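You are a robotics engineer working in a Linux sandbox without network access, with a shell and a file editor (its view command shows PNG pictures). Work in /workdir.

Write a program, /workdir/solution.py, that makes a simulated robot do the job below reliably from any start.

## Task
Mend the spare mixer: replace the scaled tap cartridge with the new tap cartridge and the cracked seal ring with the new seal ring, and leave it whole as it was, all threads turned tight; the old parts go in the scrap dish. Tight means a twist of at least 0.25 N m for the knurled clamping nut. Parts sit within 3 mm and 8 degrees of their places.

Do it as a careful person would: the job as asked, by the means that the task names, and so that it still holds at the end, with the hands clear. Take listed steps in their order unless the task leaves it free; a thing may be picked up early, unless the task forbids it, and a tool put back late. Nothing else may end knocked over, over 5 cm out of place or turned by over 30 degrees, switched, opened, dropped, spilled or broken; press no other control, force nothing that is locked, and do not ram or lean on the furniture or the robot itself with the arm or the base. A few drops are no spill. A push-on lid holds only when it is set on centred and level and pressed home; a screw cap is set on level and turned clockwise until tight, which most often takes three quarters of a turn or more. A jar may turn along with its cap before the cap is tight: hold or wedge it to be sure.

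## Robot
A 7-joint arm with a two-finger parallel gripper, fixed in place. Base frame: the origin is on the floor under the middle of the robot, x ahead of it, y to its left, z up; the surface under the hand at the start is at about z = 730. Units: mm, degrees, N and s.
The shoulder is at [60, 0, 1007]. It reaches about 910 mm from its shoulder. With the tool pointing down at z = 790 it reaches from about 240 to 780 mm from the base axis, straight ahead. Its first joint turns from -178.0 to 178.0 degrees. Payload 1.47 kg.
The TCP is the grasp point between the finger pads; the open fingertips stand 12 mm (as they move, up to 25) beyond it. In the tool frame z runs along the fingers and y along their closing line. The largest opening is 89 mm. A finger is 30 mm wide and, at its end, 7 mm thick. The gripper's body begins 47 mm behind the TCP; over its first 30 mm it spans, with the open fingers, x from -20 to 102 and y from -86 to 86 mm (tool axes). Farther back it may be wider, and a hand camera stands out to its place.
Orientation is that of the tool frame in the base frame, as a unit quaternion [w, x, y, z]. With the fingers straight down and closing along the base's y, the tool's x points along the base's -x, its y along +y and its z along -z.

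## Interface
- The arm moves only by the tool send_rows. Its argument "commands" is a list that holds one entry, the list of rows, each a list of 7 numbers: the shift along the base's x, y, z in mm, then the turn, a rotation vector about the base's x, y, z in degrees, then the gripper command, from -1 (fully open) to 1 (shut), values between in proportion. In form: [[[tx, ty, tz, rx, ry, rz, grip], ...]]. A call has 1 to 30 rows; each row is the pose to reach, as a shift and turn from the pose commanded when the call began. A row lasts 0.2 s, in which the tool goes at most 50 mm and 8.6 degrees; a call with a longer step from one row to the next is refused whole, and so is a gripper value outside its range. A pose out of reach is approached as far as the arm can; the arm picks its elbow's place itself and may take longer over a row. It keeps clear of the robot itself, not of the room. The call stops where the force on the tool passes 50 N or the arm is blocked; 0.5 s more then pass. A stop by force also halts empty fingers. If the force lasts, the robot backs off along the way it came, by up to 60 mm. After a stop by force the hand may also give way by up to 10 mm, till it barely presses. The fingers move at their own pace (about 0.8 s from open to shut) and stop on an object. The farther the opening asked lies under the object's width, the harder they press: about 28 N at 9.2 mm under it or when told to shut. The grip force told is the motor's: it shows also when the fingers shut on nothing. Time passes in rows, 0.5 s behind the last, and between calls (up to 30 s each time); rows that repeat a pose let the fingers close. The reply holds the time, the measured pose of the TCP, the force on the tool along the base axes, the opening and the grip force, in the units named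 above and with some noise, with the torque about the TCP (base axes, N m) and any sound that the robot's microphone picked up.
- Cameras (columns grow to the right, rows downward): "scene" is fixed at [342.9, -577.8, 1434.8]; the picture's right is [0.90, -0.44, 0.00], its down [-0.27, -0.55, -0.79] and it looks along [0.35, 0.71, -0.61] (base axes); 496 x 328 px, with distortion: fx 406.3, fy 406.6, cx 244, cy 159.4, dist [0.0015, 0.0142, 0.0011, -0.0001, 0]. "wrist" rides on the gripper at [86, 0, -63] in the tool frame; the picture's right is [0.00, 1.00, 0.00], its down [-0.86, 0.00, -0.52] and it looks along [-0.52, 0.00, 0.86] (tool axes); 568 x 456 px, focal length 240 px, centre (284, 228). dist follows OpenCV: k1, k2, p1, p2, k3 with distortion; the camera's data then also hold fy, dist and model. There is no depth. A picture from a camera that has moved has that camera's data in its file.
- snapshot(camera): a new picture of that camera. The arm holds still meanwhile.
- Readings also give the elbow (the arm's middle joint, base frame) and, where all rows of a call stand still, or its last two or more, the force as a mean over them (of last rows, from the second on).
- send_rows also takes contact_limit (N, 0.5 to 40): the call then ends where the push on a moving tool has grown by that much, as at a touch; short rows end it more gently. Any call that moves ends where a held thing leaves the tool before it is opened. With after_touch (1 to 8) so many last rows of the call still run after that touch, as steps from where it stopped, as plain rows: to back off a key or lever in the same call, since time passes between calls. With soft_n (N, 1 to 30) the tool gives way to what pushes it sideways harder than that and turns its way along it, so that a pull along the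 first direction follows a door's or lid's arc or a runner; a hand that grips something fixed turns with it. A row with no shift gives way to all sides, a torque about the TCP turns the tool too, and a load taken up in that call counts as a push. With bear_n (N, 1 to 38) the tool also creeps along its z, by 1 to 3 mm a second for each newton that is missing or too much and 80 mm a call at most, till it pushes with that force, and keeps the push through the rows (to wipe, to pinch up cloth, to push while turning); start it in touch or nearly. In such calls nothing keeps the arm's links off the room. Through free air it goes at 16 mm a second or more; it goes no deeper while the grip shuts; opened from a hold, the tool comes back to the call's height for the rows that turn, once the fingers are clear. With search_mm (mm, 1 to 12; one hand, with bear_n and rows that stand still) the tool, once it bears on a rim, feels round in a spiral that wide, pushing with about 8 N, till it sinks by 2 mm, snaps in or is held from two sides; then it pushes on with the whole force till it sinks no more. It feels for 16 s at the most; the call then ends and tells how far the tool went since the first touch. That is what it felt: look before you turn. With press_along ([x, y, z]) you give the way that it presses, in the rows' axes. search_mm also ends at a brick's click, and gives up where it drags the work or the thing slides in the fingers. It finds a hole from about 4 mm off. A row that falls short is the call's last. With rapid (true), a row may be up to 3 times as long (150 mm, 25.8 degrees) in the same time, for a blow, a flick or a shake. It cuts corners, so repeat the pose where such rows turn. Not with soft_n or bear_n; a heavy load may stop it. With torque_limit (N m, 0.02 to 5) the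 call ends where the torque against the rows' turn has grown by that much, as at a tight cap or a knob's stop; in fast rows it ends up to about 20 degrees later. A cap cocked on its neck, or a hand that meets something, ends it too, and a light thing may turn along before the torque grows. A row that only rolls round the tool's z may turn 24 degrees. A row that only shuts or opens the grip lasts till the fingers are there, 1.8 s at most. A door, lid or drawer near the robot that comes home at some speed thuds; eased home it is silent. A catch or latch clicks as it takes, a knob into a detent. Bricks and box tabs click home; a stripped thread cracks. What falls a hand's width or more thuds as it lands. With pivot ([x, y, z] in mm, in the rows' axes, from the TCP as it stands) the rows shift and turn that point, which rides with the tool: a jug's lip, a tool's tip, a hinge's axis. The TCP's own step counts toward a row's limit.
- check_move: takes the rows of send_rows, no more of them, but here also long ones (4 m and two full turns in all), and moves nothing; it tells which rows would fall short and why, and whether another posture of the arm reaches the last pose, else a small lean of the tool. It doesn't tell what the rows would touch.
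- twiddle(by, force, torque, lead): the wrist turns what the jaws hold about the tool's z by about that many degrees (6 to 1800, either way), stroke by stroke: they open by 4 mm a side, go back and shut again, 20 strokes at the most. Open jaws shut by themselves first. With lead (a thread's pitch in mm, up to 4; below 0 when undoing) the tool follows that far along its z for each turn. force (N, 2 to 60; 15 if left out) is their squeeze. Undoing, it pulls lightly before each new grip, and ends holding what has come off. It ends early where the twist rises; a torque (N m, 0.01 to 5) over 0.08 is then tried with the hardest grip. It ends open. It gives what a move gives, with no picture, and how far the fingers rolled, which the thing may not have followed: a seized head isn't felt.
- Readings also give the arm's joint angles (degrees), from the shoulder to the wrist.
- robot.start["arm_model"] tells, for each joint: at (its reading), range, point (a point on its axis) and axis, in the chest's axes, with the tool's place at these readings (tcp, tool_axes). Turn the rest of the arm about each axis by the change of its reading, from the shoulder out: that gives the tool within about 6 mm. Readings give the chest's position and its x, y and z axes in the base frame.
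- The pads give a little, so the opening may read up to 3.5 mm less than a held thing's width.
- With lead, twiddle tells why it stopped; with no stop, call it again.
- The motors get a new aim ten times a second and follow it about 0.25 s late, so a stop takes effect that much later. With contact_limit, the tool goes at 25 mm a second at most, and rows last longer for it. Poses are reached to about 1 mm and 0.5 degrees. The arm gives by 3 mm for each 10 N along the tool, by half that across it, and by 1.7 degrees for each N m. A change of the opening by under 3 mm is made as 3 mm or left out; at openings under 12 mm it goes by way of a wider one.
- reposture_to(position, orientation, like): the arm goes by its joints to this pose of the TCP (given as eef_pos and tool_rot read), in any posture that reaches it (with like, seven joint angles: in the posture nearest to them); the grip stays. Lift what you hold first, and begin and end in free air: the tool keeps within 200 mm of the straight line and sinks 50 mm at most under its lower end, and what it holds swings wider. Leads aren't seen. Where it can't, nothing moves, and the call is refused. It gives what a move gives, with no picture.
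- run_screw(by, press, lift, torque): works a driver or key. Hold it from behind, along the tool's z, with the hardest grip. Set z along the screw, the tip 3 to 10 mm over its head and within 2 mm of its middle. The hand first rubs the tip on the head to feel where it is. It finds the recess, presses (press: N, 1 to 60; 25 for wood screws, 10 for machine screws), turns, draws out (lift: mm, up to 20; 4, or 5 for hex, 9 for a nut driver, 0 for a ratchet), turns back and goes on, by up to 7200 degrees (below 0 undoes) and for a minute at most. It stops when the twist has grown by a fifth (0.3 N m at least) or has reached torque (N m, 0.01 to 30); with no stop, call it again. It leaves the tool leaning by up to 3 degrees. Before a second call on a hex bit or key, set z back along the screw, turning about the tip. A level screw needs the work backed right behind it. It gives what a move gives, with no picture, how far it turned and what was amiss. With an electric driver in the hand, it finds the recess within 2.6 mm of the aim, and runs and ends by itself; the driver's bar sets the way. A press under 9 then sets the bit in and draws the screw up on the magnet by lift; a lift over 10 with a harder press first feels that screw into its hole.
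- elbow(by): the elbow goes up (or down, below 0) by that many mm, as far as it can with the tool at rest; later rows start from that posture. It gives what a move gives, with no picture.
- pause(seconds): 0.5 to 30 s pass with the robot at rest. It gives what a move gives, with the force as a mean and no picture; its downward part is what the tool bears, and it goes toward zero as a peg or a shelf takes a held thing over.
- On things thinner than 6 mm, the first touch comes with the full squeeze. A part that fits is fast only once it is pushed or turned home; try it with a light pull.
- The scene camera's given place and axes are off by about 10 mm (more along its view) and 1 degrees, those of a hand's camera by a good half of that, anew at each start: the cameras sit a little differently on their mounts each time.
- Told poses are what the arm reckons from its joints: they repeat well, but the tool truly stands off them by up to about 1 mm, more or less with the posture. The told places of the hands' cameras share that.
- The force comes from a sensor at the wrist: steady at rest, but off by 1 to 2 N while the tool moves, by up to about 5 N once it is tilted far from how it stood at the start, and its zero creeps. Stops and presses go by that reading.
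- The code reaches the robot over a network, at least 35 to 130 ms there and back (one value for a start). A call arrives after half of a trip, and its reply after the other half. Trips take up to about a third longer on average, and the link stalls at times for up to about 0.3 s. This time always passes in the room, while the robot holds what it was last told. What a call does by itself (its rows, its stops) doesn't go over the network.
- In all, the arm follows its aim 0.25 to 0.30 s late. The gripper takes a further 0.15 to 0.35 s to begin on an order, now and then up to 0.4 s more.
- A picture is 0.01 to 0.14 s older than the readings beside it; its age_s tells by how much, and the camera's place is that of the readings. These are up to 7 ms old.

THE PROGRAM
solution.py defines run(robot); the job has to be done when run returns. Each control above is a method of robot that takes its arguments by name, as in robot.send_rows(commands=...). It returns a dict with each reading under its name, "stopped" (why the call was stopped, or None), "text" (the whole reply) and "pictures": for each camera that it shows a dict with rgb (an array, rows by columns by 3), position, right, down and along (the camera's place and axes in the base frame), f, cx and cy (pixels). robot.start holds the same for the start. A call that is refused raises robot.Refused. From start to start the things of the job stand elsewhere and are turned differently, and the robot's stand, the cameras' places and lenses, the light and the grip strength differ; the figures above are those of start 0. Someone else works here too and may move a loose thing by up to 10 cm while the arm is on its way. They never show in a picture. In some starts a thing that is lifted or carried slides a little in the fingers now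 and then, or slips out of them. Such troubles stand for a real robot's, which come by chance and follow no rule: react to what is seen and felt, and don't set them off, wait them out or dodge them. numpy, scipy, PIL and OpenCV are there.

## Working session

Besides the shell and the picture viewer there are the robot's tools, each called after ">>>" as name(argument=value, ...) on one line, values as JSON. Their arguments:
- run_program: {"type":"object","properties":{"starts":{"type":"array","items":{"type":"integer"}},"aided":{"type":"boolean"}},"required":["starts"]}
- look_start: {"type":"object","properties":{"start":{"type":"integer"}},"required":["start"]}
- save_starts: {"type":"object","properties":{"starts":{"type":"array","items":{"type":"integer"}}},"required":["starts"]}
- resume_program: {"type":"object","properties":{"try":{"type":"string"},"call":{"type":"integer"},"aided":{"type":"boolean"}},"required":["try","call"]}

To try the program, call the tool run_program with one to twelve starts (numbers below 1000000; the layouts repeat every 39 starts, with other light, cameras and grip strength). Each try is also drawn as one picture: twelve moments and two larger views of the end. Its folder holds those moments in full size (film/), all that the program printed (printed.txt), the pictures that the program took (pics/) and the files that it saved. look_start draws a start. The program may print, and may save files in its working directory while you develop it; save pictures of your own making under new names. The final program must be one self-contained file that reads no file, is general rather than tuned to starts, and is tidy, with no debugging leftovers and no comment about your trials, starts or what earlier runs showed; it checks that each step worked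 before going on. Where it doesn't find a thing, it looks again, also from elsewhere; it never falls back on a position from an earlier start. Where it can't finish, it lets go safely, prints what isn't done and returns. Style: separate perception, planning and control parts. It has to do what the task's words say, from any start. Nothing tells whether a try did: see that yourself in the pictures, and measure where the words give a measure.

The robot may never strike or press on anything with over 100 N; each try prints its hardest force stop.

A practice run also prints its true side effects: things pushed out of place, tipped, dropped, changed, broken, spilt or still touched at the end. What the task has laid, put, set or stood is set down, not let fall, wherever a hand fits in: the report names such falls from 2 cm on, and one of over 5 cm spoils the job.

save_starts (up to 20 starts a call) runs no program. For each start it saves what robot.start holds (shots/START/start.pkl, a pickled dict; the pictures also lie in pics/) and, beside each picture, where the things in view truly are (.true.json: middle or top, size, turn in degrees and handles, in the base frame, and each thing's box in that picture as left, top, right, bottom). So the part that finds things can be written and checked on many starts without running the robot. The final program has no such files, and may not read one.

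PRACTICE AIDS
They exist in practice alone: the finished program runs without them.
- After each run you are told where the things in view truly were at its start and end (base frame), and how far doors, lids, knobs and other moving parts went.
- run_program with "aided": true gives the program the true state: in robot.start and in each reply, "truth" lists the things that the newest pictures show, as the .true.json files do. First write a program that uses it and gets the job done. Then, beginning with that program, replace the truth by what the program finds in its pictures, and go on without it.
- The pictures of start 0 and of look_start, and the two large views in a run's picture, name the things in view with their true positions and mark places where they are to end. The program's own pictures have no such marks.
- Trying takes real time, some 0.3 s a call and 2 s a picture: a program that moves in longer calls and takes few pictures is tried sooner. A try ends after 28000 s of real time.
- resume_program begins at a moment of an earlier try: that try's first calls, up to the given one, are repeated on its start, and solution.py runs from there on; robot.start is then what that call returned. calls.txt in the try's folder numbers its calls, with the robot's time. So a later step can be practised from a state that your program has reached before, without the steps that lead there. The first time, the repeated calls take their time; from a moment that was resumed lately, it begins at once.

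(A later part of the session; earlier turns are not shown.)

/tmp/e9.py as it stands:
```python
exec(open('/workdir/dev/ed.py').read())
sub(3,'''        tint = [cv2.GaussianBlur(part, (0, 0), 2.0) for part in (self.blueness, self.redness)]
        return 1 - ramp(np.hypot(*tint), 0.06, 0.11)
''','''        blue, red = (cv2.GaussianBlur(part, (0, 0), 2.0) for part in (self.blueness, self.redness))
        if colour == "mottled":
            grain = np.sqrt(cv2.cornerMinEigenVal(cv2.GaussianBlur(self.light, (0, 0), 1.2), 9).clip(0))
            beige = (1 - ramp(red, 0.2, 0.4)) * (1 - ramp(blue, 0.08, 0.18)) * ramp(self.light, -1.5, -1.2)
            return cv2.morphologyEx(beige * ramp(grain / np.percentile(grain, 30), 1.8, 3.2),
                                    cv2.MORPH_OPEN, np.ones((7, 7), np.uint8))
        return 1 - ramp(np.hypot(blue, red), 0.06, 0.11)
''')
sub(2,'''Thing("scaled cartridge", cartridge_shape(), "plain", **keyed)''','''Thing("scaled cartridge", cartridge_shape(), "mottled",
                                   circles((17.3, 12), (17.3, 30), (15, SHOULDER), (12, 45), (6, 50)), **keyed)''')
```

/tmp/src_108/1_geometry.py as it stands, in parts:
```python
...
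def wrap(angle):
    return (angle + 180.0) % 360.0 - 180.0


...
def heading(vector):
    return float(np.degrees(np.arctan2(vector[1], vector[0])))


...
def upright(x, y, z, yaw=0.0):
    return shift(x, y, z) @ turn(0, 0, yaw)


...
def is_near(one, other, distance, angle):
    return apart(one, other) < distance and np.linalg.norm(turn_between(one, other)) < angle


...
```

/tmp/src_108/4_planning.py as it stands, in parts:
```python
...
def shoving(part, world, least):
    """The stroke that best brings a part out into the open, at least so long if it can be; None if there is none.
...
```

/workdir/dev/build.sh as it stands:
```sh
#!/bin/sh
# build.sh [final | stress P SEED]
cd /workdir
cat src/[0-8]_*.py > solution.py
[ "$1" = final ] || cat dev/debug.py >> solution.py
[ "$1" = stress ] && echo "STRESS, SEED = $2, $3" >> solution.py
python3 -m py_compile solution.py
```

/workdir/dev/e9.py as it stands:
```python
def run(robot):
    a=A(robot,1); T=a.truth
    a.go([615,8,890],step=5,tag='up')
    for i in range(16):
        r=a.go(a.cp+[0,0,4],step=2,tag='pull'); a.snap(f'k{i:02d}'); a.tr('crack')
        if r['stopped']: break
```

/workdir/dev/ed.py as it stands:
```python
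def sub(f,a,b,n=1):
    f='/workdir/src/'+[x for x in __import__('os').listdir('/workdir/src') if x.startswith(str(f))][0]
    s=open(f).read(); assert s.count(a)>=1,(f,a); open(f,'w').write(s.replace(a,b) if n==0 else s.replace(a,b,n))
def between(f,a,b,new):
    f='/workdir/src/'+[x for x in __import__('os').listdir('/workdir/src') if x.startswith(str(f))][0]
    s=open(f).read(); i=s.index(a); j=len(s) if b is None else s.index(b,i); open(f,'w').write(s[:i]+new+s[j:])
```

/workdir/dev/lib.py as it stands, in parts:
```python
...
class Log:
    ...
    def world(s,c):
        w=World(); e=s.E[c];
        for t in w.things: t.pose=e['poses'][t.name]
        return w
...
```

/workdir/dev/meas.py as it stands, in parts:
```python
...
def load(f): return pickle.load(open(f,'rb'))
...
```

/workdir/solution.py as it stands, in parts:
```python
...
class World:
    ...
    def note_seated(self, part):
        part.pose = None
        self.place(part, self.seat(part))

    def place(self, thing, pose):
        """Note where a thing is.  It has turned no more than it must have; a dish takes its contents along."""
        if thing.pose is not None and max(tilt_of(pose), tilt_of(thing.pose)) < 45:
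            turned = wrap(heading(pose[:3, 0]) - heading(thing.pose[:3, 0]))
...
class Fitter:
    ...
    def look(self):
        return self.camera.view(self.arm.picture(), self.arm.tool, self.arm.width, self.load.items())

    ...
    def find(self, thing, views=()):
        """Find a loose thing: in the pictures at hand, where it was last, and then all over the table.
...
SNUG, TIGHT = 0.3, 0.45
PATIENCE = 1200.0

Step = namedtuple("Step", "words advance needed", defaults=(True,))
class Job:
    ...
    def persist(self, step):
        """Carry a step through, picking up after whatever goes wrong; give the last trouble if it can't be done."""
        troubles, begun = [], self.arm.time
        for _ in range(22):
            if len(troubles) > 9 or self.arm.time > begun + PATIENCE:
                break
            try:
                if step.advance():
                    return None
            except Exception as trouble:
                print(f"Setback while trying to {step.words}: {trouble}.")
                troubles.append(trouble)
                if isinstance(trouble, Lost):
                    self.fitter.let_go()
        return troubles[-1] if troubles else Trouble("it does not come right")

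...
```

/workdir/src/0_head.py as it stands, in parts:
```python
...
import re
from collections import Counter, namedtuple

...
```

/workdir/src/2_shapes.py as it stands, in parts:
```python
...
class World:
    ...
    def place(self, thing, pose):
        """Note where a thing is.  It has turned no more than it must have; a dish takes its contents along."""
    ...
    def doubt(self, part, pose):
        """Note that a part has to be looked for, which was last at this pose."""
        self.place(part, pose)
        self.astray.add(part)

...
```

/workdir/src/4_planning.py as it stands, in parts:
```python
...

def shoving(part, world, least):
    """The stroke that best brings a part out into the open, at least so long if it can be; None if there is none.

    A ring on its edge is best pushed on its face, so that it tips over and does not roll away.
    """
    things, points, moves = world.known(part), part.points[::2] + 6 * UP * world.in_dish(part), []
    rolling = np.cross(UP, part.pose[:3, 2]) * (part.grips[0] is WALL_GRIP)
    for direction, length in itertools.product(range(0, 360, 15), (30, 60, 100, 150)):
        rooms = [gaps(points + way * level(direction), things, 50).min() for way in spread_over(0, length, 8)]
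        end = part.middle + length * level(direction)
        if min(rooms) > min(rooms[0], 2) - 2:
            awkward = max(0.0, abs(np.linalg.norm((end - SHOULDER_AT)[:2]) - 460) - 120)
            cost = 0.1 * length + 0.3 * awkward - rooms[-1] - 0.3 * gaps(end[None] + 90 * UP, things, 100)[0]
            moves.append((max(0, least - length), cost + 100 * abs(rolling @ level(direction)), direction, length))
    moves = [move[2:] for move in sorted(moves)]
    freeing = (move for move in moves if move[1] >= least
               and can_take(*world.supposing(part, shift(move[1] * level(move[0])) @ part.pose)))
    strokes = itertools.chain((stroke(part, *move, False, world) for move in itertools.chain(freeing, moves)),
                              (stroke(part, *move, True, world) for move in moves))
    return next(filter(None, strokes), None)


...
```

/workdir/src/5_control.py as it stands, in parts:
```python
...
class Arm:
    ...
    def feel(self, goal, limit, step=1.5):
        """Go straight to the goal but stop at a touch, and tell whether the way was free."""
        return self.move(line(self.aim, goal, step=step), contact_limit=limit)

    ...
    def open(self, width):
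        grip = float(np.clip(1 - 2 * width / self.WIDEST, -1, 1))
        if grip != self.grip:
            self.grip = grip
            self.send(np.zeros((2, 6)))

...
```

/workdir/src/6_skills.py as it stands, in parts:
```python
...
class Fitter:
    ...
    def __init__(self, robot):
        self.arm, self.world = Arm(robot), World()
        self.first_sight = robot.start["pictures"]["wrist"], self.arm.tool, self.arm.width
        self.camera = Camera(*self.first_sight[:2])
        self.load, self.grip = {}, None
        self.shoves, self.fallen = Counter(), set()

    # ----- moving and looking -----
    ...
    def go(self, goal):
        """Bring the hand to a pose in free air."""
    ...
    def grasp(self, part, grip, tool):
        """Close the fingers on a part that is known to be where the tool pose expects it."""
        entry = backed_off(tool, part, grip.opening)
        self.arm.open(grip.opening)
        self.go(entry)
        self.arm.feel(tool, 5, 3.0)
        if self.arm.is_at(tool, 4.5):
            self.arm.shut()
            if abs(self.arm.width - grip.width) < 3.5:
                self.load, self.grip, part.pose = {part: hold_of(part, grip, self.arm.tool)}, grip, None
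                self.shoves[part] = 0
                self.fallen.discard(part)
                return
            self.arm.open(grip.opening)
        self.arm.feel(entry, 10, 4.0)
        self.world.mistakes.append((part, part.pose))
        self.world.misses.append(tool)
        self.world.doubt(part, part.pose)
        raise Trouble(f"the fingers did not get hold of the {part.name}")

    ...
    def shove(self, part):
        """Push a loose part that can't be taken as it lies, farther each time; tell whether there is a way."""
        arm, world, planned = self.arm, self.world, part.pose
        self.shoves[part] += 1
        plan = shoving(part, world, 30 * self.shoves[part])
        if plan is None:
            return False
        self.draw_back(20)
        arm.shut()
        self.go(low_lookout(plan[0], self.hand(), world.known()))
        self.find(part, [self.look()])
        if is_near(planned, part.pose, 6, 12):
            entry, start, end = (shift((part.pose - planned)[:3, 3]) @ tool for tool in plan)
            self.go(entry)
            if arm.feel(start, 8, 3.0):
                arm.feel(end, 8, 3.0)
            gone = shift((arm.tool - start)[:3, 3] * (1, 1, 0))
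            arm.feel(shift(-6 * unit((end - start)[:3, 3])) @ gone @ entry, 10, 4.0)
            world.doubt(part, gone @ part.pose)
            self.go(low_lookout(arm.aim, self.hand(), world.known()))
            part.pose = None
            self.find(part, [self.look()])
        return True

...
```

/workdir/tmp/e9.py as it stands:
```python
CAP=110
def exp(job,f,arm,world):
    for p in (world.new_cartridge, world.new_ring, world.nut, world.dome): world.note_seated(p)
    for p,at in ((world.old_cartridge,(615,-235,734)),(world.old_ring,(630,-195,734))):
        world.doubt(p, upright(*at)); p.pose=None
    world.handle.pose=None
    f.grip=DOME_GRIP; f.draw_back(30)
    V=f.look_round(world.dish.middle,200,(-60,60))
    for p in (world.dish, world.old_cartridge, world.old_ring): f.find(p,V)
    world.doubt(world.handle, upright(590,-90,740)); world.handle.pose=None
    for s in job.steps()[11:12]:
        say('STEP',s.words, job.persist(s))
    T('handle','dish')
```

```bash
cd /workdir; cut -c1-200 runs/114_start235/trace.txt | grep -v "transfer None\|  take "
```

```text
   7   locate scrap dish [4, 7] 0.49 [ 640.6 -180.4  743.7] yaw -65 tilt 0 | err [0.6 0.6 0. ] truth yaw -64 tilt 0 0.3s
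   7   locate scaled cartridge [4, 7] 0.55/0.17/0.15/0.18 [ 636.3 -231.4  768. ] yaw -93 tilt 0 | err [ 0.3 -0.4 -0. ] truth yaw -95 tilt 0 10.5s
   7   locate cracked ring [4, 7] 0.50/0.16 [ 645.1 -190.4  738. ] yaw -91 tilt 0 | err [ 0.1  0.6 -0. ] truth yaw 177 tilt 0 3.5s
   7  press_on handle
   9    locate handle [9] 0.17/0.12/0.18/0.22/0.24/0.09/0.16/0.15 [669.1 -27.5 758.6] yaw -96 tilt 90 | err [80.1 77.5 -5.4] truth yaw -50 tilt 90 BADEST 7.0s
  15     propped handle 0.20 [674.4  -6.2 758.6] yaw 92 tilt 154 | err [85.4 98.8 -5.4] truth yaw -50 tilt 90 bad 5.7s
  15     locate scrap dish [11, 13, 15] 0.16/-1.00/0.07/0.10/0.11/0.13/0.36/0.16/0.19/0.38/0.36 [ 640.1 -181.   743.8] yaw -64 tilt 0 | err [0.1 0.  0. ] truth yaw -64 tilt 0 1.4s
  15     confirmed False  none
  17    locate handle [17] 0.18/0.18/0.13/0.13/0.17/0.24/0.19/0.23 [649.8 -26.6 758.6] yaw -114 tilt 90 | err [60.8 78.4 -5.4] truth yaw -50 tilt 90 BADEST 8.5s
  23     confirmed True -1.00/0.07/-1.00/0.03/0.03/-1.00/0.46/0.20/-1.00 [ 589.5 -103.1  764.4] yaw -49 tilt 90 | err [0.5 1.9 0.4] truth yaw -50 tilt 90
  23   shift_aside handle
  23    shove handle
  23     shoving (array([522.5, -94.1, 767.2]), array([38.6, 10.4,  0. ]), 25) 50.5s
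  27      locate handle [27] 0.52 [ 589.2 -104.   764.4] yaw -50 tilt 90 | err [0.2 1.  0.4] truth yaw -50 tilt 90 0.3s
  33      locate handle [33] 0.26/0.26/0.28/0.28/0.22/0.15/0.25/0.20 [564.  -81.2 743. ] yaw -141 tilt 0 | err [-35.   23.8 -21. ] truth yaw -78 tilt 90 BADEST 7.8s
  40       confirmed True 0.10/0.19/0.14/0.10/0.41/0.12/0.49/0.07/0.09 [ 598.5 -103.9  764.4] yaw -78 tilt 90 | err [-0.5  1.1  0.4] truth yaw -78 tilt 90
  40   shift_aside handle
  40    shove handle
  40     shoving (array([548.5, -75.2, 767.2]), array([38.,  0.,  0.]), 25) 77.0s
  43      locate handle [43] 0.59 [ 598.1 -104.2  764.4] yaw -79 tilt 90 | err [-0.9  0.8  0.4] truth yaw -78 tilt 90 0.3s
  47       * send_rows {'contact_limit': 8} [556.1 -75.7 767. ] F [-1.5  0.2 -0.1] w 0.0 j 1 -14 114 stopped in row 6: touch
  50      locate handle [50] 0.33/0.24/0.25/0.22/0.38/0.30/0.46/0.28 [ 600.5 -104.2  764.4] yaw -76 tilt 90 | err [-0.5 -0.2  0.4] truth yaw -75 tilt 90 7.0s
  50   shift_aside handle
  50    shove handle
  50     shoving (array([549.5, -75.7, 767.2]), array([38.,  0.,  0.]), 25) 65.2s
  53      locate handle [53] 0.57 [ 600.9 -103.9  764.4] yaw -75 tilt 90 | err [-0.1  0.1  0.4] truth yaw -75 tilt 90 0.3s
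  56       * send_rows {'contact_limit': 8} [556.9 -76.  767.7] F [-1.2 -0.5  0.2] w 0.0 j 1 -14 114 stopped in row 5: touch
  59      locate handle [59] 0.36/0.23/0.25/0.23/0.38/0.32/0.48/0.29 [ 602.1 -103.5  764.4] yaw -73 tilt 90 | err [0.1 0.5 0.4] truth yaw -73 tilt 90 7.3s
  59   shift_aside handle
  59    shove handle
  59     shoving (array([547.1, -75.5, 767.2]), array([40.,  0.,  0.]), 25) 49.2s
  62      locate handle [62] 0.60 [ 602.5 -103.8  764.4] yaw -73 tilt 90 | err [0.5 0.2 0.4] truth yaw -73 tilt 90 0.3s
  65       * send_rows {'contact_limit': 8} [556.9 -76.6 767.4] F [-1.1 -0.8 -0.4] w 0.0 j 1 -14 114 stopped in row 6: touch
  68      locate handle [68] 0.32/0.23/0.23/0.23/0.36/0.27/0.49/0.30 [ 603.6 -103.6  764.4] yaw -71 tilt 90 | err [0.6 0.4 0.4] truth yaw -71 tilt 90 7.5s
  68   shift_aside handle
  68    shove handle
  68     shoving (array([547.5, -76. , 767.2]), array([38.,  0.,  0.]), 25) 59.7s
  71      locate handle [71] 0.59 [ 602.8 -103.8  764.4] yaw -72 tilt 90 | err [-0.2  0.2  0.4] truth yaw -71 tilt 90 0.3s
  74       * send_rows {'contact_limit': 8} [556.3 -76.9 766.9] F [-2.  -0.2  0. ] w 0.0 j 1 -14 114 stopped in row 6: touch
  77      locate handle [77] 0.24/0.25/0.23/0.25/0.38/0.28/0.50/0.29 [ 604.8 -103.4  764.4] yaw -69 tilt 90 | err [-0.2  0.6 -0.6] truth yaw -69 tilt 90 7.4s
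  77   shift_aside handle
  77    shove handle
  77     shoving (array([547.6, -76.1, 767.2]), array([38.,  0.,  0.]), 25) 47.2s
  80      locate handle [80] 0.62 [ 604.7 -103.4  764.4] yaw -70 tilt 90 | err [-0.3  0.6 -0.6] truth yaw -69 tilt 90 0.3s
  84       * send_rows {'contact_limit': 8} [556.1 -76.2 766.9] F [-1.8 -0.5 -0.2] w 0.0 j 1 -14 115 stopped in row 6: touch
  87      locate handle [87] 0.24/0.22/0.24/0.25/0.36/0.22/0.46/0.18 [ 606.2 -103.2  764.4] yaw -67 tilt 90 | err [ 0.2 -0.2 -0.6] truth yaw -67 tilt 90 8.2s
  87   shift_aside handle
  87    shove handle
  87     shoving (array([547.7, -76.3, 767.2]), array([38.,  0.,  0.]), 25) 23.6s
  90      locate handle [90] 0.60 [ 606.1 -103.3  764.4] yaw -67 tilt 90 | err [ 0.1 -0.3 -0.6] truth yaw -67 tilt 90 0.3s
  93       * send_rows {'contact_limit': 8} [556.  -76.8 766.8] F [-1.3 -0.1 -0.4] w 0.0 j 1 -14 115 stopped in row 6: touch
  96      locate handle [96] 0.26/0.22/0.23/0.30/0.32/0.28/0.46/0.26 [ 606.1 -103.2  764.4] yaw -68 tilt 90 | err [ 0.1  0.8 -0.6] truth yaw -68 tilt 90 7.4s
  96   TROUBLE Trouble the handle can't be taken as it should at [531.6 -95.  838.2] w 0.0
  96  press_on handle
  96   shift_aside handle
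  96    shove handle
  96     shoving (array([552.9, -92.2, 759.6]), array([32.9, 19. ,  0. ]), 50) 48.8s
  99      locate handle [99] 0.58 [ 605.4 -103.3  764.4] yaw -68 tilt 90 | err [-0.6  0.7 -0.6] truth yaw -68 tilt 90 0.3s
 102       * send_rows {'contact_limit': 8} [563.5 -87.3 759.8] F [-1.7 -0.8 -0.3] w 0.0 j -4 -16 122 stopped in row 7: touch
 105      locate handle [105] 0.24/0.33/0.31/0.30/0.31/0.30/0.40/0.31 [ 610.8 -100.8  764.4] yaw -59 tilt 90 | err [ 0.8  0.2 -0.6] truth yaw -60 tilt 90 6.2s
 111       confirmed True 0.14/0.24/0.05/-1.00/0.30/-1.00/0.38/0.08/0.44 [ 610.1 -100.9  764.4] yaw -60 tilt 90 | err [ 0.1  0.1 -0.6] truth yaw -60 tilt 90
 111   shift_aside handle
 111    shove handle
 111     shoving (array([564.1, -60.8, 809.3]), array([-144.9,   38.8,    0. ]), 50) 9.9s
 111  cpu 636 s, mem 229 MB
```

```bash
cd /workdir; grep -n "Counter" src/*.py; cat > tmp/ed8.py <<'EOF'
exec(open('/workdir/dev/ed.py').read())
sub(0,"from collections import Counter, namedtuple","from collections import Counter, defaultdict, namedtuple")
sub(6,"        self.shoves, self.fallen = Counter(), set()\n","        self.shoves, self.dead_ends, self.fallen = Counter(), defaultdict(list), set()\n")
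sub(6,"                self.shoves[part] = 0\n","                self.shoves[part], self.dead_ends[part] = 0, []\n")
sub(6,"shoving(part, world, 30 * self.shoves[part])","shoving(part, world, 30 * self.shoves[part], self.dead_ends[part])")
sub(6,'''            if arm.feel(start, 8, 3.0):
                arm.feel(end, 8, 3.0)
''','''            if not arm.feel(start, 8, 3.0):
                world.misses.append(start)
            elif not arm.feel(end, 8, 3.0):
                self.dead_ends[part].append(heading((end - start)[:3, 3]))
''')
sub(4,"def shoving(part, world, least):","def shoving(part, world, least, dead_ends):")
sub(4,'''    A ring on its edge is best pushed on its face, so that it tips over and does not roll away.
''','''    The dead ends are directions in which it would not go.  A ring on its edge is best pushed on its
    face, so that it tips over and does not roll away.
''')
sub(4,'''    for direction, length in itertools.product(range(0, 360, 15), (30, 60, 100, 150)):
''','''    directions = [way for way in range(0, 360, 15) if all(abs(wrap(way - end)) > 40 for end in dead_ends)]
    for direction, length in itertools.product(directions, (30, 60, 100, 150)):
''')
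EOF
python3 tmp/ed8.py; python3 - <<'EOF'
import pickle,numpy as np
p=np.round(pickle.load(open('/workdir/tmp/h235.pkl','rb')),4).tolist()
s=open('/workdir/tmp/e9.py').read().replace("    world.doubt(world.handle, upright(590,-90,740)); world.handle.pose=None\n",f"    world.place(world.handle,np.array({p}))\n").replace('CAP=110','CAP=100')
open('/workdir/tmp/e9b.py','w').write(s)
EOF
python3 dev/exp.py 109_start235 21 tmp/e9b.py
```

```text
src/0_head.py:12:from collections import Counter, namedtuple
src/6_skills.py:15:        self.shoves, self.fallen = Counter(), set()
```

>>> resume_program(try="108_start235", call=307, aided=true)

```text
start 235: the program ran to its end; ended at 1289 s after 101 calls; force stops 0; side effects: none; picture: runs/115_start235/film.png
truly, at the start (base frame, mm): new tap cartridge middle [714.0, 239.0, 764.0], turned -175.0 degrees; new seal ring middle [506.0, 96.0, 734.0], turned 70.0 degrees; dome cover middle [615.0, 8.0, 854.0], turned -90.0 degrees; tap handle middle [615.0, -31.0, 889.0], turned -90.0 degrees; scrap dish top [632.0, -182.0, 734.0], turned -67.0 degrees
truly, at the end (base frame, mm): new tap cartridge middle [614.0, 8.0, 856.0], turned -90.0 degrees; dome cover middle [615.0, 8.0, 854.0], turned -89.0 degrees; tap handle middle [600.0, -123.0, 767.0], turned -100.0 degrees; scaled tap cartridge middle [638.0, -237.0, 768.0], turned -95.0 degrees; cracked seal ring middle [647.0, -197.0, 738.0], turned 177.0 degrees; scrap dish top [642.0, -188.0, 734.0], turned -65.0 degrees; scrap dish middle [642.0, -188.0, 744.0], turned -65.0 degrees; tap leaflet middle [862.0, -129.0, 863.0], turned -88.0 degrees
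Setback while trying to press the handle on: the handle can't be taken as it should.
Not done: CAP
```

```bash
cd /workdir; cut -c1-200 runs/115_start235/trace.txt | grep -v "transfer None\|  take "
```

```text
   6   locate scrap dish [4, 6] 0.48 [ 640.7 -180.2  743.8] yaw -65 tilt 0 | err [0.7 0.8 0. ] truth yaw -64 tilt 0 0.3s
   6   locate scaled cartridge [4, 6] 0.57/0.17/0.17/0.18 [ 636.4 -231.3  768. ] yaw -94 tilt 0 | err [ 0.4 -0.3 -0. ] truth yaw -95 tilt 0 9.6s
   6   locate cracked ring [4, 6] 0.51/0.15 [ 645.4 -190.4  738. ] yaw -93 tilt 0 | err [ 0.4  0.6 -0. ] truth yaw 177 tilt 0 3.3s
   6  press_on handle
   6   shift_aside handle
   6    shove handle
   6     shoving (array([522. , -94.7, 767. ]), array([38.6, 10.4,  0. ]), 25) 46.1s
  10      locate handle [10] 0.50 [ 589.4 -104.   762.9] yaw -50 tilt 89 | err [ 0.4  1.  -1.1] truth yaw -50 tilt 90 0.2s
  16      locate handle [16] 0.24/0.25/0.24/0.09/0.24/0.22/0.23/0.20 none 5.6s
  19      locate handle [19] 0.20/0.22/0.34/-1.00/0.36/0.28/0.20/0.26 [ 601.3 -105.6  758.6] yaw -74 tilt 90 | err [ 1.3 -0.6 -5.4] truth yaw -77 tilt 90 BADEST 3.9s
  26       propped handle 0.17 [ 577.9 -102.5  747.1] yaw -112 tilt 22 | err [-22.1   2.5 -16.9] truth yaw -77 tilt 90 bad 4.5s
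  26       confirmed True 0.14/-1.00/0.11/0.19/0.30/0.08/0.36/0.10/0.37 [ 597.5 -106.3  758.6] yaw -80 tilt 90 | err [-2.5 -1.3 -5.4] truth yaw -77 tilt 90 BADEST
  26   shift_aside handle
  26    shove handle
  26     shoving (array([548.4, -75.9, 767.3]), array([38.,  0.,  0.]), 25) 40.2s
  30      locate handle [30] 0.44 [ 606.8 -102.7  758.6] yaw -66 tilt 90 | err [ 6.8  2.3 -5.4] truth yaw -77 tilt 90 BADEST 0.3s
  30   shift_aside handle
  30    shove handle
  30     shoving (array([543. , -68.1, 766.2]), array([ 38.6, -10.4,   0. ]), 50) 72.9s
  33      locate handle [33] 0.46 [609.  -94.5 758.6] yaw -58 tilt 90 | err [ 9.  10.5 -5.4] truth yaw -77 tilt 90 BADEST 0.3s
  33   shift_aside handle
  33    shove handle
  33     shoving (array([ 563.4, -109.4,  766.2]), array([ 9.8, 36.7,  0. ]), 50) 61.4s
  36      locate handle [36] 0.41 [609.7 -93.9 758.6] yaw -57 tilt 90 | err [ 9.7 11.1 -5.4] truth yaw -77 tilt 90 BADEST 0.3s
  39       * send_rows {'contact_limit': 8} [ 564.4 -103.6  767.3] F [-0.8 -1.6  0.1] w 0.0 j -28 7 -14 stopped in row 6: touch
  42      locate handle [42] 0.36/0.27/0.33/-1.00/0.38/0.33/0.45/0.29 [ 599.3 -101.   764.4] yaw -77 tilt 90 | err [-0.7 -0.   1.4] truth yaw -74 tilt 90 13.7s
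  42   shift_aside handle
  42    shove handle
  42     shoving (array([548.7, -72.4, 767.2]), array([38.,  0.,  0.]), 25) 55.1s
  45      locate handle [45] 0.55 [ 598.5 -100.9  764.4] yaw -77 tilt 90 | err [-1.5  0.1  1.4] truth yaw -74 tilt 90 0.2s
  48       * send_rows {'contact_limit': 8} [554.9 -72.  766.6] F [-0.8 -0.3 -0.3] w 0.0 j -17 5 120 stopped in row 5: touch
  51      locate handle [51] 0.31/0.34/0.28/0.27/0.41/0.28/0.45/0.29 [ 596.8 -101.2  764.4] yaw -80 tilt 90 | err [-3.2 -0.2  1.4] truth yaw -75 tilt 90 BADEST 6.5s
  51   shift_aside handle
  51    shove handle
  51     shoving (array([544.1, -44.3, 759.6]), array([ 28.3, -28.3,   0. ]), 50) 11.3s
  54      locate handle [54] 0.41 [ 599.2 -100.3  764.4] yaw -76 tilt 90 | err [-0.8  0.7  1.4] truth yaw -75 tilt 90 0.2s
  61      locate handle [61] 0.16/0.30/0.29/0.23/0.25/0.28/0.26/0.31 [609.9 -47.9 746. ] yaw 84 tilt 90 | err [  9.9  75.1 -21. ] truth yaw -100 tilt 90 BADEST 4.0s
  67       propped handle 0.09 [617.1 -45.9 751.9] yaw -81 tilt 18 | err [ 17.1  77.1 -15.1] truth yaw -100 tilt 90 bad 4.0s
  67       locate scrap dish [63, 65, 67] 0.13/0.36/0.20/0.13/0.32/0.07/0.17/0.09/0.18/0.44 [ 642.  -186.6  743.7] yaw -65 tilt 0 | err [0.  1.4 0. ] truth yaw -65 tilt 0 0.3s
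  67       propped handle 0.08 [616.7 -45.4 752. ] yaw -80 tilt 18 | err [ 16.7  77.6 -15. ] truth yaw -100 tilt 90 bad 4.1s
  67       confirmed True 0.13/0.39/0.18/0.10/0.38/0.07/0.41/0.02/0.17 [ 599.8 -123.1  764.4] yaw -101 tilt 90 | err [-0.2 -0.1 -2.6] truth yaw -100 tilt 90
  67   shift_aside handle
  67    shove handle
  67     shoving (array([583.2, -84.9, 811.6]), array([-129.9,   75. ,    0. ]), 50) 31.6s
  69        * elbow {'by': 200} [605.7 -43.1 940.6] F [ 0.  -0.5 -0.7] w 0.0 j -31 30 -117 out of reach, approached as far as the arm can: row 1
  72      locate handle [72] 0.45 [ 599.8 -123.9  764.4] yaw -100 tilt 90 | err [-0.2 -0.9 -2.6] truth yaw -100 tilt 90 0.3s
  77      locate handle [77] 0.35/0.27/0.22/-1.00/0.25/0.23/0.26/0.30 none 7.0s
  79      locate handle [79] 0.23/0.29/0.28/0.30/0.37/0.25/0.49/0.24 [ 601.1 -122.7  764.4] yaw -99 tilt 90 | err [ 1.1  0.3 -2.6] truth yaw -100 tilt 90 5.5s
  80          * elbow {'by': 200} [481.3 -84.1 894.6] F [ 0.2 -0.2 -1. ] w 0.0 j -46 35 62 out of reach, approached as far as the arm can: row 1
  86       confirmed True 0.25/0.19/0.21/0.18/0.10/0.09/0.12/0.20/0.45 [ 600.3 -123.2  764.4] yaw -100 tilt 90 | err [ 0.3 -0.2 -2.6] truth yaw -100 tilt 90
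  86   TROUBLE Trouble the handle can't be taken as it should at [ 598.9 -116.3  879. ] w 0.0
  86  press_on handle
  86   shift_aside handle
  86    shove handle
  86     shoving (array([583.3, -85. , 811.6]), array([-129.9,   75. ,    0. ]), 50) 32.9s
  88        * elbow {'by': 200} [ 598.4 -116.2  899.5] F [ 0.3  0.1 -0.9] w 0.0 j -31 22 -97 out of reach, approached as far as the arm can: row 1
  90      locate handle [90] 0.44 [ 599.8 -123.3  764.4] yaw -100 tilt 90 | err [-0.2 -0.3 -2.6] truth yaw -100 tilt 90 0.3s
  95      locate handle [95] 0.35/0.19/0.25/-1.00/0.24/0.27/0.22/0.25 none 7.1s
  97      locate handle [97] 0.23/0.30/0.26/0.31/0.36/0.24/0.48/0.25 [ 600.6 -123.   764.4] yaw -98 tilt 90 | err [ 0.6 -0.  -2.6] truth yaw -100 tilt 90 5.5s
  98          * elbow {'by': 200} [480.1 -83.5 894.9] F [ 0.1  0.3 -0.7] w 0.0 j -41 30 62 out of reach, approached as far as the arm can: row 1
 101  cpu 553 s, mem 237 MB
```

```bash
cd /workdir; cat > tmp/ed9.py <<'EOF'
exec(open('/workdir/dev/ed.py').read())
sub(6,'''            if not arm.feel(start, 8, 3.0):
                world.misses.append(start)
            elif not arm.feel(end, 8, 3.0):
                self.dead_ends[part].append(heading((end - start)[:3, 3]))
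''','''            free = arm.feel(start, 8, 3.0) and arm.feel(end, 8, 3.0)
''')
sub(6,'''            part.pose = None
            self.find(part, [self.look()])
        return True
''','''            part.pose = None
            self.find(part, [self.look()])
            if not free or is_near(planned, part.pose, 6, 12):
                self.dead_ends[part].append(heading((end - start)[:3, 3]))
        return True
''')
sub(7,"PATIENCE = 1200.0\n","SECONDS_A_STEP = 1800.0\n")
sub(7,"begun + PATIENCE","begun + SECONDS_A_STEP")
EOF
python3 tmp/ed9.py; dev/build.sh final; awk 'length>120' solution.py | wc -l; diff -r /tmp/src_108 src | grep "^>" | cut -c1-130; grep -n "def is_near" -A4 src/1_geometry.py; grep -n -i "start[0-9]\|trial\|debug\|open(\"" solution.py | head; cp -r src /tmp/src_116; cp solution.py /tmp/solution_116.py
```

```text
0
> from collections import Counter, defaultdict, namedtuple
> END_GRIPS = [Grip(width, width + 19, 0, 12, BODY_GRIP.spins, (), (75, -75, 90, -90, 105, -105), frame=shift(0, 0, z))
>              for width, z in ((34.7, -9), (34.7, -15), (24, 43))]
>     def __init__(self, name, shape, colour, face=(), grips=(), seat=None, period=360,
>                  tumbles=(), poised=(), propped=()):
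>         better poised in a way from which it rolls on.  Propped on the dish's rim, it is only looked for.
>         self.poised, self.propped = ([self.laid(turned) for turned in turns] for turns in (poised, propped))
>         on_lever, on_rim, lever_up = ([turn(0, dip, 0) @ turn(side, 0, 0) for dip in dips for side in (90, -90)]
>                                       for dips in ((8.7,), (-10, -19), (-60,)))
>         in_ring = [turn(-84, 0, 0), turn(-108, 0, 0)]
>                             tumbles=[*on_lever, on_head], poised=[turn(42, 0, 0), turn(-42, 0, 0), *lever_up],
>                             propped=on_rim)
>                                    [BODY_GRIP, STEM_GRIP, *END_GRIPS], tumbles=[on_rib, *in_ring], **keyed)
>         theirs = np.vstack([np.zeros((1, 3)), *(other.points for other in others)])
>                 and gaps(apply(pose, thing.skin), others, 1).min() > -5 and gaps(middle[None], others, 1)[0] > -3
>                 and gaps(theirs, self.supposing(thing, pose)[:1], 1).min() > -6)
> def filling(thing, face, pose, views, others, shifts=np.zeros((1, 3))):
>     """How much of a face of the thing shows its colour, for each of the shifts."""
>     for view in views if len(face) else ():
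>         points = apply(pose, face)
>     return total / (count + 50 / spacing) * ramp(filling(thing, thing.face, pose, views, others, shifts), 0.1, 0.5)
> def sheen(thing, pose, views, others):
>     """Whether any chrome shows at this pose, from 0 to 1: the edges of a shadow may pass for an outline."""
>     return ramp(filling(thing, thing.skin[::2], pose, views, others)[0], 0.03, 0.12)
> 
> 
>         score = min(score, wholeness(thing, pose, views, others)) * sheen(thing, pose, views, others)
> 
>     def odds(pose):
>         sight = np.sqrt(in_sight(thing, pose, views, others)) if thing.grips else 1.0
>         return sight * (sheen(thing, pose, views, others) if thing is world.handle else 1.0)
>     guesses = likeliest(thing, guesses, grid(reach, max(1.5 * size, reach / 20)), views, others, odds=odds)
>     for rest in (thing.standing, *(thing.tumbled + thing.propped if anyhow else ())):
> def ringed_sighting(cartridge, ring, place, views, world):
>     """The best sighting of a cartridge that lies near this place in its ring, which adds to the evidence."""
>     others, sightings = world.around(cartridge, ring), []
>     for rest in cartridge.tumbled:
>         guesses = [upright(*place[:2], world.floor_at(place), yaw) @ rest for yaw in cartridge.yaws(rest)]
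>         pose, score = best_of(poses_on_table(cartridge, guesses, 45, views, world))
>         band = ring_round(pose, ring, views, [*others, (cartridge.shape, pose)]) if score >= HINT else best_of([])
>         if band.score >= SURE:
>             score = likeness(cartridge, pose, views, [*others, (ring.shape, band.pose)])[0]
>             sightings += [Sighting(pose, score + 0.7 * band.score)] * int(score >= HINT)
>     return best_of(sightings)
> 
> 
>     if seen.score < CONVINCING and thing is world.old_cartridge:
>         seen = best_of([seen, ringed_sighting(thing, world.old_ring, place, views, world)])
>     return best_of(seen for seen in fitted(ring, guesses, ANYHOW, views, others)
>                    if apply(seen.pose, ring.skin)[:, 2].min() > TABLE - 3)
> def shoving(part, world, least, dead_ends):
>     The dead ends are directions in which it would not go.  A ring on its edge is best pushed on its
>     face, so that it tips over and does not roll away.
>     directions = [way for way in range(0, 360, 15) if all(abs(wrap(way - end)) > 40 for end in dead_ends)]
>     for direction, length in itertools.product(directions, (30, 60, 100, 150)):
>         self.time, self.width, self.joints = reply["time_s"], reply["width"], reply["joint angles"]
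>         self.shoves, self.dead_ends, self.fallen = Counter(), defaultdict(list), set()
>     def draw_back(self, way):
>         self.arm.feel(pulled_in(self.arm.aim @ shift(0, 0, -way)), 10, 4.0)
> 
>                 self.shoves[part], self.dead_ends[part] = 0, []
>         plan = shoving(part, world, 30 * self.shoves[part], self.dead_ends[part])
>         self.draw_back(20)
>             free = arm.feel(start, 8, 3.0) and arm.feel(end, 8, 3.0)
>             if not free or is_near(planned, part.pose, 6, 12):
>                 self.dead_ends[part].append(heading((end - start)[:3, 3]))
>         self.draw_back(40)
> SECONDS_A_STEP = 1800.0
>         troubles, begun = [], self.arm.time
>             if len(troubles) > 9 or self.arm.time > begun + SECONDS_A_STEP:
>                 break
73:def is_near(one, other, distance, angle):
74-    return apart(one, other) < distance and np.linalg.norm(turn_between(one, other)) < angle
75-
76-
77-class Lathe:
```

>>> run_program(starts=[240,241,242,243,244,245,246,247,248,249,250,251])

```text
start 240: the program ran to its end; ended at 725 s after 289 calls; force stops 0; side effects: none; picture: runs/116_start240/film.png
truly, at the start (base frame, mm): new tap cartridge middle [357.0, -355.0, 764.0], turned 110.0 degrees; new seal ring middle [433.0, -589.0, 734.0], turned 129.0 degrees; dome cover middle [440.0, -500.0, 854.0], turned -135.0 degrees; tap handle middle [412.0, -528.0, 889.0], turned -135.0 degrees; scrap dish top [251.0, -622.0, 734.0], turned -107.0 degrees
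truly, at the end (base frame, mm): dome cover middle [440.0, -500.0, 854.0], turned -135.0 degrees; tap handle middle [413.0, -528.0, 889.0], turned -134.0 degrees; scaled tap cartridge middle [236.0, -636.0, 768.0], turned 72.0 degrees; cracked seal ring middle [236.0, -636.0, 738.0], turned 72.0 degrees; scrap dish top [250.0, -624.0, 734.0], turned -107.0 degrees; tap leaflet middle [536.0, -709.0, 863.0], turned -135.0 degrees; scrap dish middle [250.0, -624.0, 744.0], turned -107.0 degrees
The mixer is mended.

start 241: the program ran to its end; ended at 699 s after 278 calls; force stops 0; side effects: none; picture: runs/116_start241/film.png
truly, at the start (base frame, mm): new tap cartridge middle [516.0, 390.0, 764.0], turned -7.0 degrees; new seal ring middle [539.0, 132.0, 734.0], turned 90.0 degrees; dome cover middle [665.0, 107.0, 854.0], turned -90.0 degrees; tap handle middle [665.0, 68.0, 889.0], turned -90.0 degrees; scrap dish top [660.0, -136.0, 734.0], turned -62.0 degrees
truly, at the end (base frame, mm): dome cover middle [665.0, 107.0, 854.0], turned -90.0 degrees; tap handle middle [665.0, 69.0, 889.0], turned -90.0 degrees; scaled tap cartridge middle [669.0, -148.0, 768.0], turned 148.0 degrees; cracked seal ring middle [668.0, -149.0, 738.0], turned 149.0 degrees; scrap dish top [660.0, -136.0, 734.0], turned -62.0 degrees; tap leaflet middle [822.0, 196.0, 863.0], turned -90.0 degrees; scrap dish middle [660.0, -136.0, 744.0], turned -62.0 degrees
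The mixer is mended.

start 242: the program ran to its end; ended at 926 s after 349 calls; force stops 0; side effects: none; picture: runs/116_start242/film.png
truly, at the start (base frame, mm): new tap cartridge middle [746.0, 312.0, 764.0], turned -19.0 degrees; new seal ring middle [412.0, 171.0, 734.0], turned 35.0 degrees; dome cover middle [615.0, 107.0, 854.0], turned -90.0 degrees; tap handle middle [615.0, 68.0, 889.0], turned -90.0 degrees; scrap dish top [549.0, -189.0, 734.0], turned -65.0 degrees
truly, at the end (base frame, mm): dome cover middle [615.0, 108.0, 854.0], turned -88.0 degrees; tap handle middle [614.0, 69.0, 889.0], turned -91.0 degrees; scaled tap cartridge middle [537.0, -161.0, 752.0], turned -64.0 degrees; cracked seal ring middle [556.0, -202.0, 738.0], turned -52.0 degrees; scrap dish top [549.0, -189.0, 734.0], turned -65.0 degrees; tap leaflet middle [820.0, 3.0, 863.0], turned -101.0 degrees; scrap dish middle [549.0, -189.0, 744.0], turned -65.0 degrees
Setback while trying to take the scaled cartridge and the cracked ring out: the part slipped out of the fingers.
Setback while trying to press the handle on: the part slipped out of the fingers.
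The mixer is mended.

start 243: the program ran to its end; ended at 850 s after 334 calls; force stops 0; side effects: none; picture: runs/116_start243/film.png
truly, at the start (base frame, mm): new tap cartridge middle [772.0, 412.0, 764.0], turned -4.0 degrees; new seal ring middle [647.0, 350.0, 734.0], turned 38.0 degrees; dome cover middle [665.0, 157.0, 854.0], turned -90.0 degrees; tap handle middle [665.0, 118.0, 889.0], turned -90.0 degrees; scrap dish top [642.0, -55.0, 734.0], turned -109.0 degrees
truly, at the end (base frame, mm): dome cover middle [665.0, 158.0, 854.0], turned -90.0 degrees; tap handle middle [665.0, 119.0, 889.0], turned -90.0 degrees; scaled tap cartridge middle [632.0, -82.0, 768.0], turned 161.0 degrees; cracked seal ring middle [632.0, -82.0, 738.0], turned 159.0 degrees; scrap dish top [642.0, -55.0, 734.0], turned -109.0 degrees; tap leaflet middle [895.0, 30.0, 863.0], turned -94.0 degrees; scrap dish middle [642.0, -55.0, 744.0], turned -109.0 degrees
Setback while trying to undo the clamping nut: the part slipped out of the fingers.
Setback while trying to take the scaled cartridge and the cracked ring out: the part slipped out of the fingers.
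The mixer is mended.

start 244: the program ran to its end; ended at 715 s after 289 calls; force stops 0; side effects: none; picture: runs/116_start244/film.png
truly, at the start (base frame, mm): new tap cartridge middle [807.0, 90.0, 764.0], turned -32.0 degrees; new seal ring middle [754.0, 205.0, 734.0], turned 171.0 degrees; dome cover middle [715.0, 108.0, 854.0], turned -90.0 degrees; tap handle middle [715.0, 69.0, 889.0], turned -90.0 degrees; scrap dish top [679.0, -132.0, 734.0], turned -88.0 degrees
truly, at the end (base frame, mm): dome cover middle [715.0, 108.0, 854.0], turned -89.0 degrees; tap handle middle [714.0, 69.0, 889.0], turned -91.0 degrees; scaled tap cartridge middle [682.0, -148.0, 768.0], turned 121.0 degrees; cracked seal ring middle [683.0, -148.0, 738.0], turned 123.0 degrees; scrap dish top [679.0, -132.0, 734.0], turned -88.0 degrees; tap leaflet middle [971.0, 60.0, 863.0], turned -88.0 degrees; scrap dish middle [679.0, -132.0, 744.0], turned -88.0 degrees
The mixer is mended.

start 245: the program ran to its end; ended at 905 s after 345 calls; force stops 0; side effects: none; picture: runs/116_start245/film.png
truly, at the start (base frame, mm): new tap cartridge middle [647.0, 206.0, 764.0], turned 153.0 degrees; new seal ring middle [559.0, 196.0, 734.0], turned -133.0 degrees; dome cover middle [615.0, 58.0, 854.0], turned -90.0 degrees; tap handle middle [615.0, 19.0, 889.0], turned -90.0 degrees; scrap dish top [500.0, -234.0, 734.0], turned -122.0 degrees
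truly, at the end (base frame, mm): dome cover middle [615.0, 58.0, 854.0], turned -88.0 degrees; tap handle middle [615.0, 19.0, 889.0], turned -90.0 degrees; scaled tap cartridge middle [491.0, -247.0, 768.0], turned -122.0 degrees; cracked seal ring middle [492.0, -248.0, 738.0], turned -122.0 degrees; scrap dish top [500.0, -234.0, 734.0], turned -122.0 degrees; tap leaflet middle [834.0, -103.0, 863.0], turned -84.0 degrees; scrap dish middle [500.0, -234.0, 744.0], turned -122.0 degrees
The mixer is mended.

start 246: the program ran to its end; ended at 700 s after 274 calls; force stops 0; side effects: none; picture: runs/116_start246/film.png
truly, at the start (base frame, mm): new tap cartridge middle [503.0, 98.0, 764.0], turned -45.0 degrees; new seal ring middle [605.0, 167.0, 734.0], turned -57.0 degrees; dome cover middle [615.0, 58.0, 854.0], turned -90.0 degrees; tap handle middle [615.0, 19.0, 889.0], turned -90.0 degrees; scrap dish top [633.0, -156.0, 734.0], turned -68.0 degrees
truly, at the end (base frame, mm): dome cover middle [615.0, 58.0, 854.0], turned -89.0 degrees; tap handle middle [615.0, 19.0, 889.0], turned -90.0 degrees; scaled tap cartridge middle [640.0, -168.0, 768.0], turned 171.0 degrees; cracked seal ring middle [639.0, -170.0, 738.0], turned 170.0 degrees; scrap dish top [633.0, -156.0, 734.0], turned -68.0 degrees; scrap dish middle [633.0, -156.0, 744.0], turned -68.0 degrees; tap leaflet middle [861.0, 62.0, 863.0], turned -88.0 degrees
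The mixer is mended.

start 247: the program ran to its end; ended at 680 s after 276 calls; force stops 0; side effects: none; picture: runs/116_start247/film.png
truly, at the start (base frame, mm): new tap cartridge middle [523.0, 268.0, 764.0], turned 6.0 degrees; new seal ring middle [521.0, 97.0, 734.0], turned 177.0 degrees; dome cover middle [615.0, 58.0, 854.0], turned -90.0 degrees; tap handle middle [615.0, 19.0, 889.0], turned -90.0 degrees; scrap dish top [609.0, -200.0, 734.0], turned -122.0 degrees
truly, at the end (base frame, mm): dome cover middle [615.0, 58.0, 854.0], turned -90.0 degrees; tap handle middle [615.0, 19.0, 889.0], turned -90.0 degrees; scaled tap cartridge middle [602.0, -214.0, 768.0], turned -62.0 degrees; cracked seal ring middle [602.0, -215.0, 738.0], turned -60.0 degrees; scrap dish top [609.0, -200.0, 734.0], turned -122.0 degrees; tap leaflet middle [841.0, -66.0, 863.0], turned -98.0 degrees; scrap dish middle [609.0, -200.0, 744.0], turned -122.0 degrees
The mixer is mended.

start 248: the program ran to its end; ended at 745 s after 282 calls; force stops 0; side effects: none; picture: runs/116_start248/film.png
truly, at the start (base frame, mm): new tap cartridge middle [579.0, 96.0, 764.0], turned -59.0 degrees; new seal ring middle [741.0, 40.0, 734.0], turned -86.0 degrees; dome cover middle [665.0, 58.0, 854.0], turned -90.0 degrees; tap handle middle [665.0, 19.0, 889.0], turned -90.0 degrees; scrap dish top [673.0, -163.0, 734.0], turned -111.0 degrees
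truly, at the end (base frame, mm): dome cover middle [665.0, 58.0, 854.0], turned -89.0 degrees; tap handle middle [666.0, 19.0, 889.0], turned -89.0 degrees; scaled tap cartridge middle [662.0, -189.0, 768.0], turned 160.0 degrees; cracked seal ring middle [662.0, -190.0, 738.0], turned 159.0 degrees; scrap dish top [673.0, -163.0, 734.0], turned -111.0 degrees; scrap dish middle [673.0, -163.0, 744.0], turned -111.0 degrees; tap leaflet middle [924.0, 28.0, 863.0], turned -90.0 degrees
The mixer is mended.

start 249: the program ran to its end; ended at 687 s after 275 calls; force stops 0; side effects: none; picture: runs/116_start249/film.png
truly, at the start (base frame, mm): new tap cartridge middle [615.0, 132.0, 764.0], turned -10.0 degrees; new seal ring middle [789.0, 156.0, 734.0], turned -140.0 degrees; dome cover middle [715.0, 57.0, 854.0], turned -90.0 degrees; tap handle middle [715.0, 18.0, 889.0], turned -90.0 degrees; scrap dish top [616.0, -185.0, 734.0], turned -52.0 degrees
truly, at the end (base frame, mm): dome cover middle [715.0, 57.0, 854.0], turned -90.0 degrees; tap handle middle [715.0, 19.0, 889.0], turned -91.0 degrees; scaled tap cartridge middle [627.0, -197.0, 768.0], turned 128.0 degrees; cracked seal ring middle [627.0, -197.0, 738.0], turned 135.0 degrees; scrap dish top [616.0, -186.0, 734.0], turned -52.0 degrees; tap leaflet middle [974.0, 27.0, 863.0], turned -90.0 degrees; scrap dish middle [616.0, -186.0, 744.0], turned -52.0 degrees
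The mixer is mended.

start 250: the program ran to its end; ended at 712 s after 296 calls; force stops 0; side effects: none; picture: runs/116_start250/film.png
truly, at the start (base frame, mm): new tap cartridge middle [710.0, 22.0, 764.0], turned 47.0 degrees; new seal ring middle [499.0, 294.0, 734.0], turned 169.0 degrees; dome cover middle [665.0, 158.0, 854.0], turned -90.0 degrees; tap handle middle [665.0, 119.0, 889.0], turned -90.0 degrees; scrap dish top [550.0, -128.0, 734.0], turned -54.0 degrees
truly, at the end (base frame, mm): dome cover middle [665.0, 158.0, 854.0], turned -90.0 degrees; tap handle middle [665.0, 119.0, 889.0], turned -90.0 degrees; scaled tap cartridge middle [542.0, -114.0, 768.0], turned -81.0 degrees; cracked seal ring middle [543.0, -115.0, 738.0], turned -77.0 degrees; scrap dish top [550.0, -128.0, 734.0], turned -54.0 degrees; tap leaflet middle [905.0, 207.0, 863.0], turned -97.0 degrees; scrap dish middle [550.0, -128.0, 744.0], turned -54.0 degrees
Setback while trying to screw the clamping nut tight: the fingers did not get hold of the clamping nut.
The mixer is mended.

start 251: the program ran to its end; ended at 786 s after 285 calls; force stops 0; side effects: none; picture: runs/116_start251/film.png
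truly, at the start (base frame, mm): new tap cartridge middle [602.0, 104.0, 764.0], turned 37.0 degrees; new seal ring middle [413.0, -3.0, 734.0], turned 76.0 degrees; dome cover middle [615.0, -43.0, 854.0], turned -90.0 degrees; tap handle middle [615.0, -82.0, 889.0], turned -90.0 degrees; scrap dish top [481.0, -257.0, 734.0], turned -110.0 degrees; scrap dish middle [481.0, -257.0, 744.0], turned -110.0 degrees
truly, at the end (base frame, mm): dome cover middle [615.0, -43.0, 854.0], turned -90.0 degrees; tap handle middle [615.0, -82.0, 889.0], turned -90.0 degrees; scaled tap cartridge middle [475.0, -269.0, 768.0], turned -140.0 degrees; cracked seal ring middle [476.0, -269.0, 738.0], turned -139.0 degrees; scrap dish top [481.0, -257.0, 734.0], turned -110.0 degrees; tap leaflet middle [803.0, -26.0, 863.0], turned -96.0 degrees; scrap dish middle [481.0, -257.0, 744.0], turned -110.0 degrees
The mixer is mended.
```

```bash
cd /workdir && cmp solution.py /tmp/solution_116.py && echo same && wc -l solution.py && python -c "import ast;ast.parse(open('solution.py').read());print('ok')" && grep -n "open(\|truth\|imwrite\|\.save(" solution.py | head; ls runs | tail -14
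```

```text
same
2735 solution.py
ok
1803:    def open(self, width):
1810:        self.open(0)
2088:        self.arm.open(grip.opening)
2098:            self.arm.open(grip.opening)
2127:            self.arm.open(grip.opening)
2191:        self.arm.open(self.grip.width + 11)
2208:        arm.open(self.grip.opening)
2226:        self.arm.open(opening or self.grip.opening)
114_start235
115_start235
116_start240
116_start241
116_start242
116_start243
116_start244
116_start245
116_start246
116_start247
116_start248
116_start249
116_start250
116_start251
```

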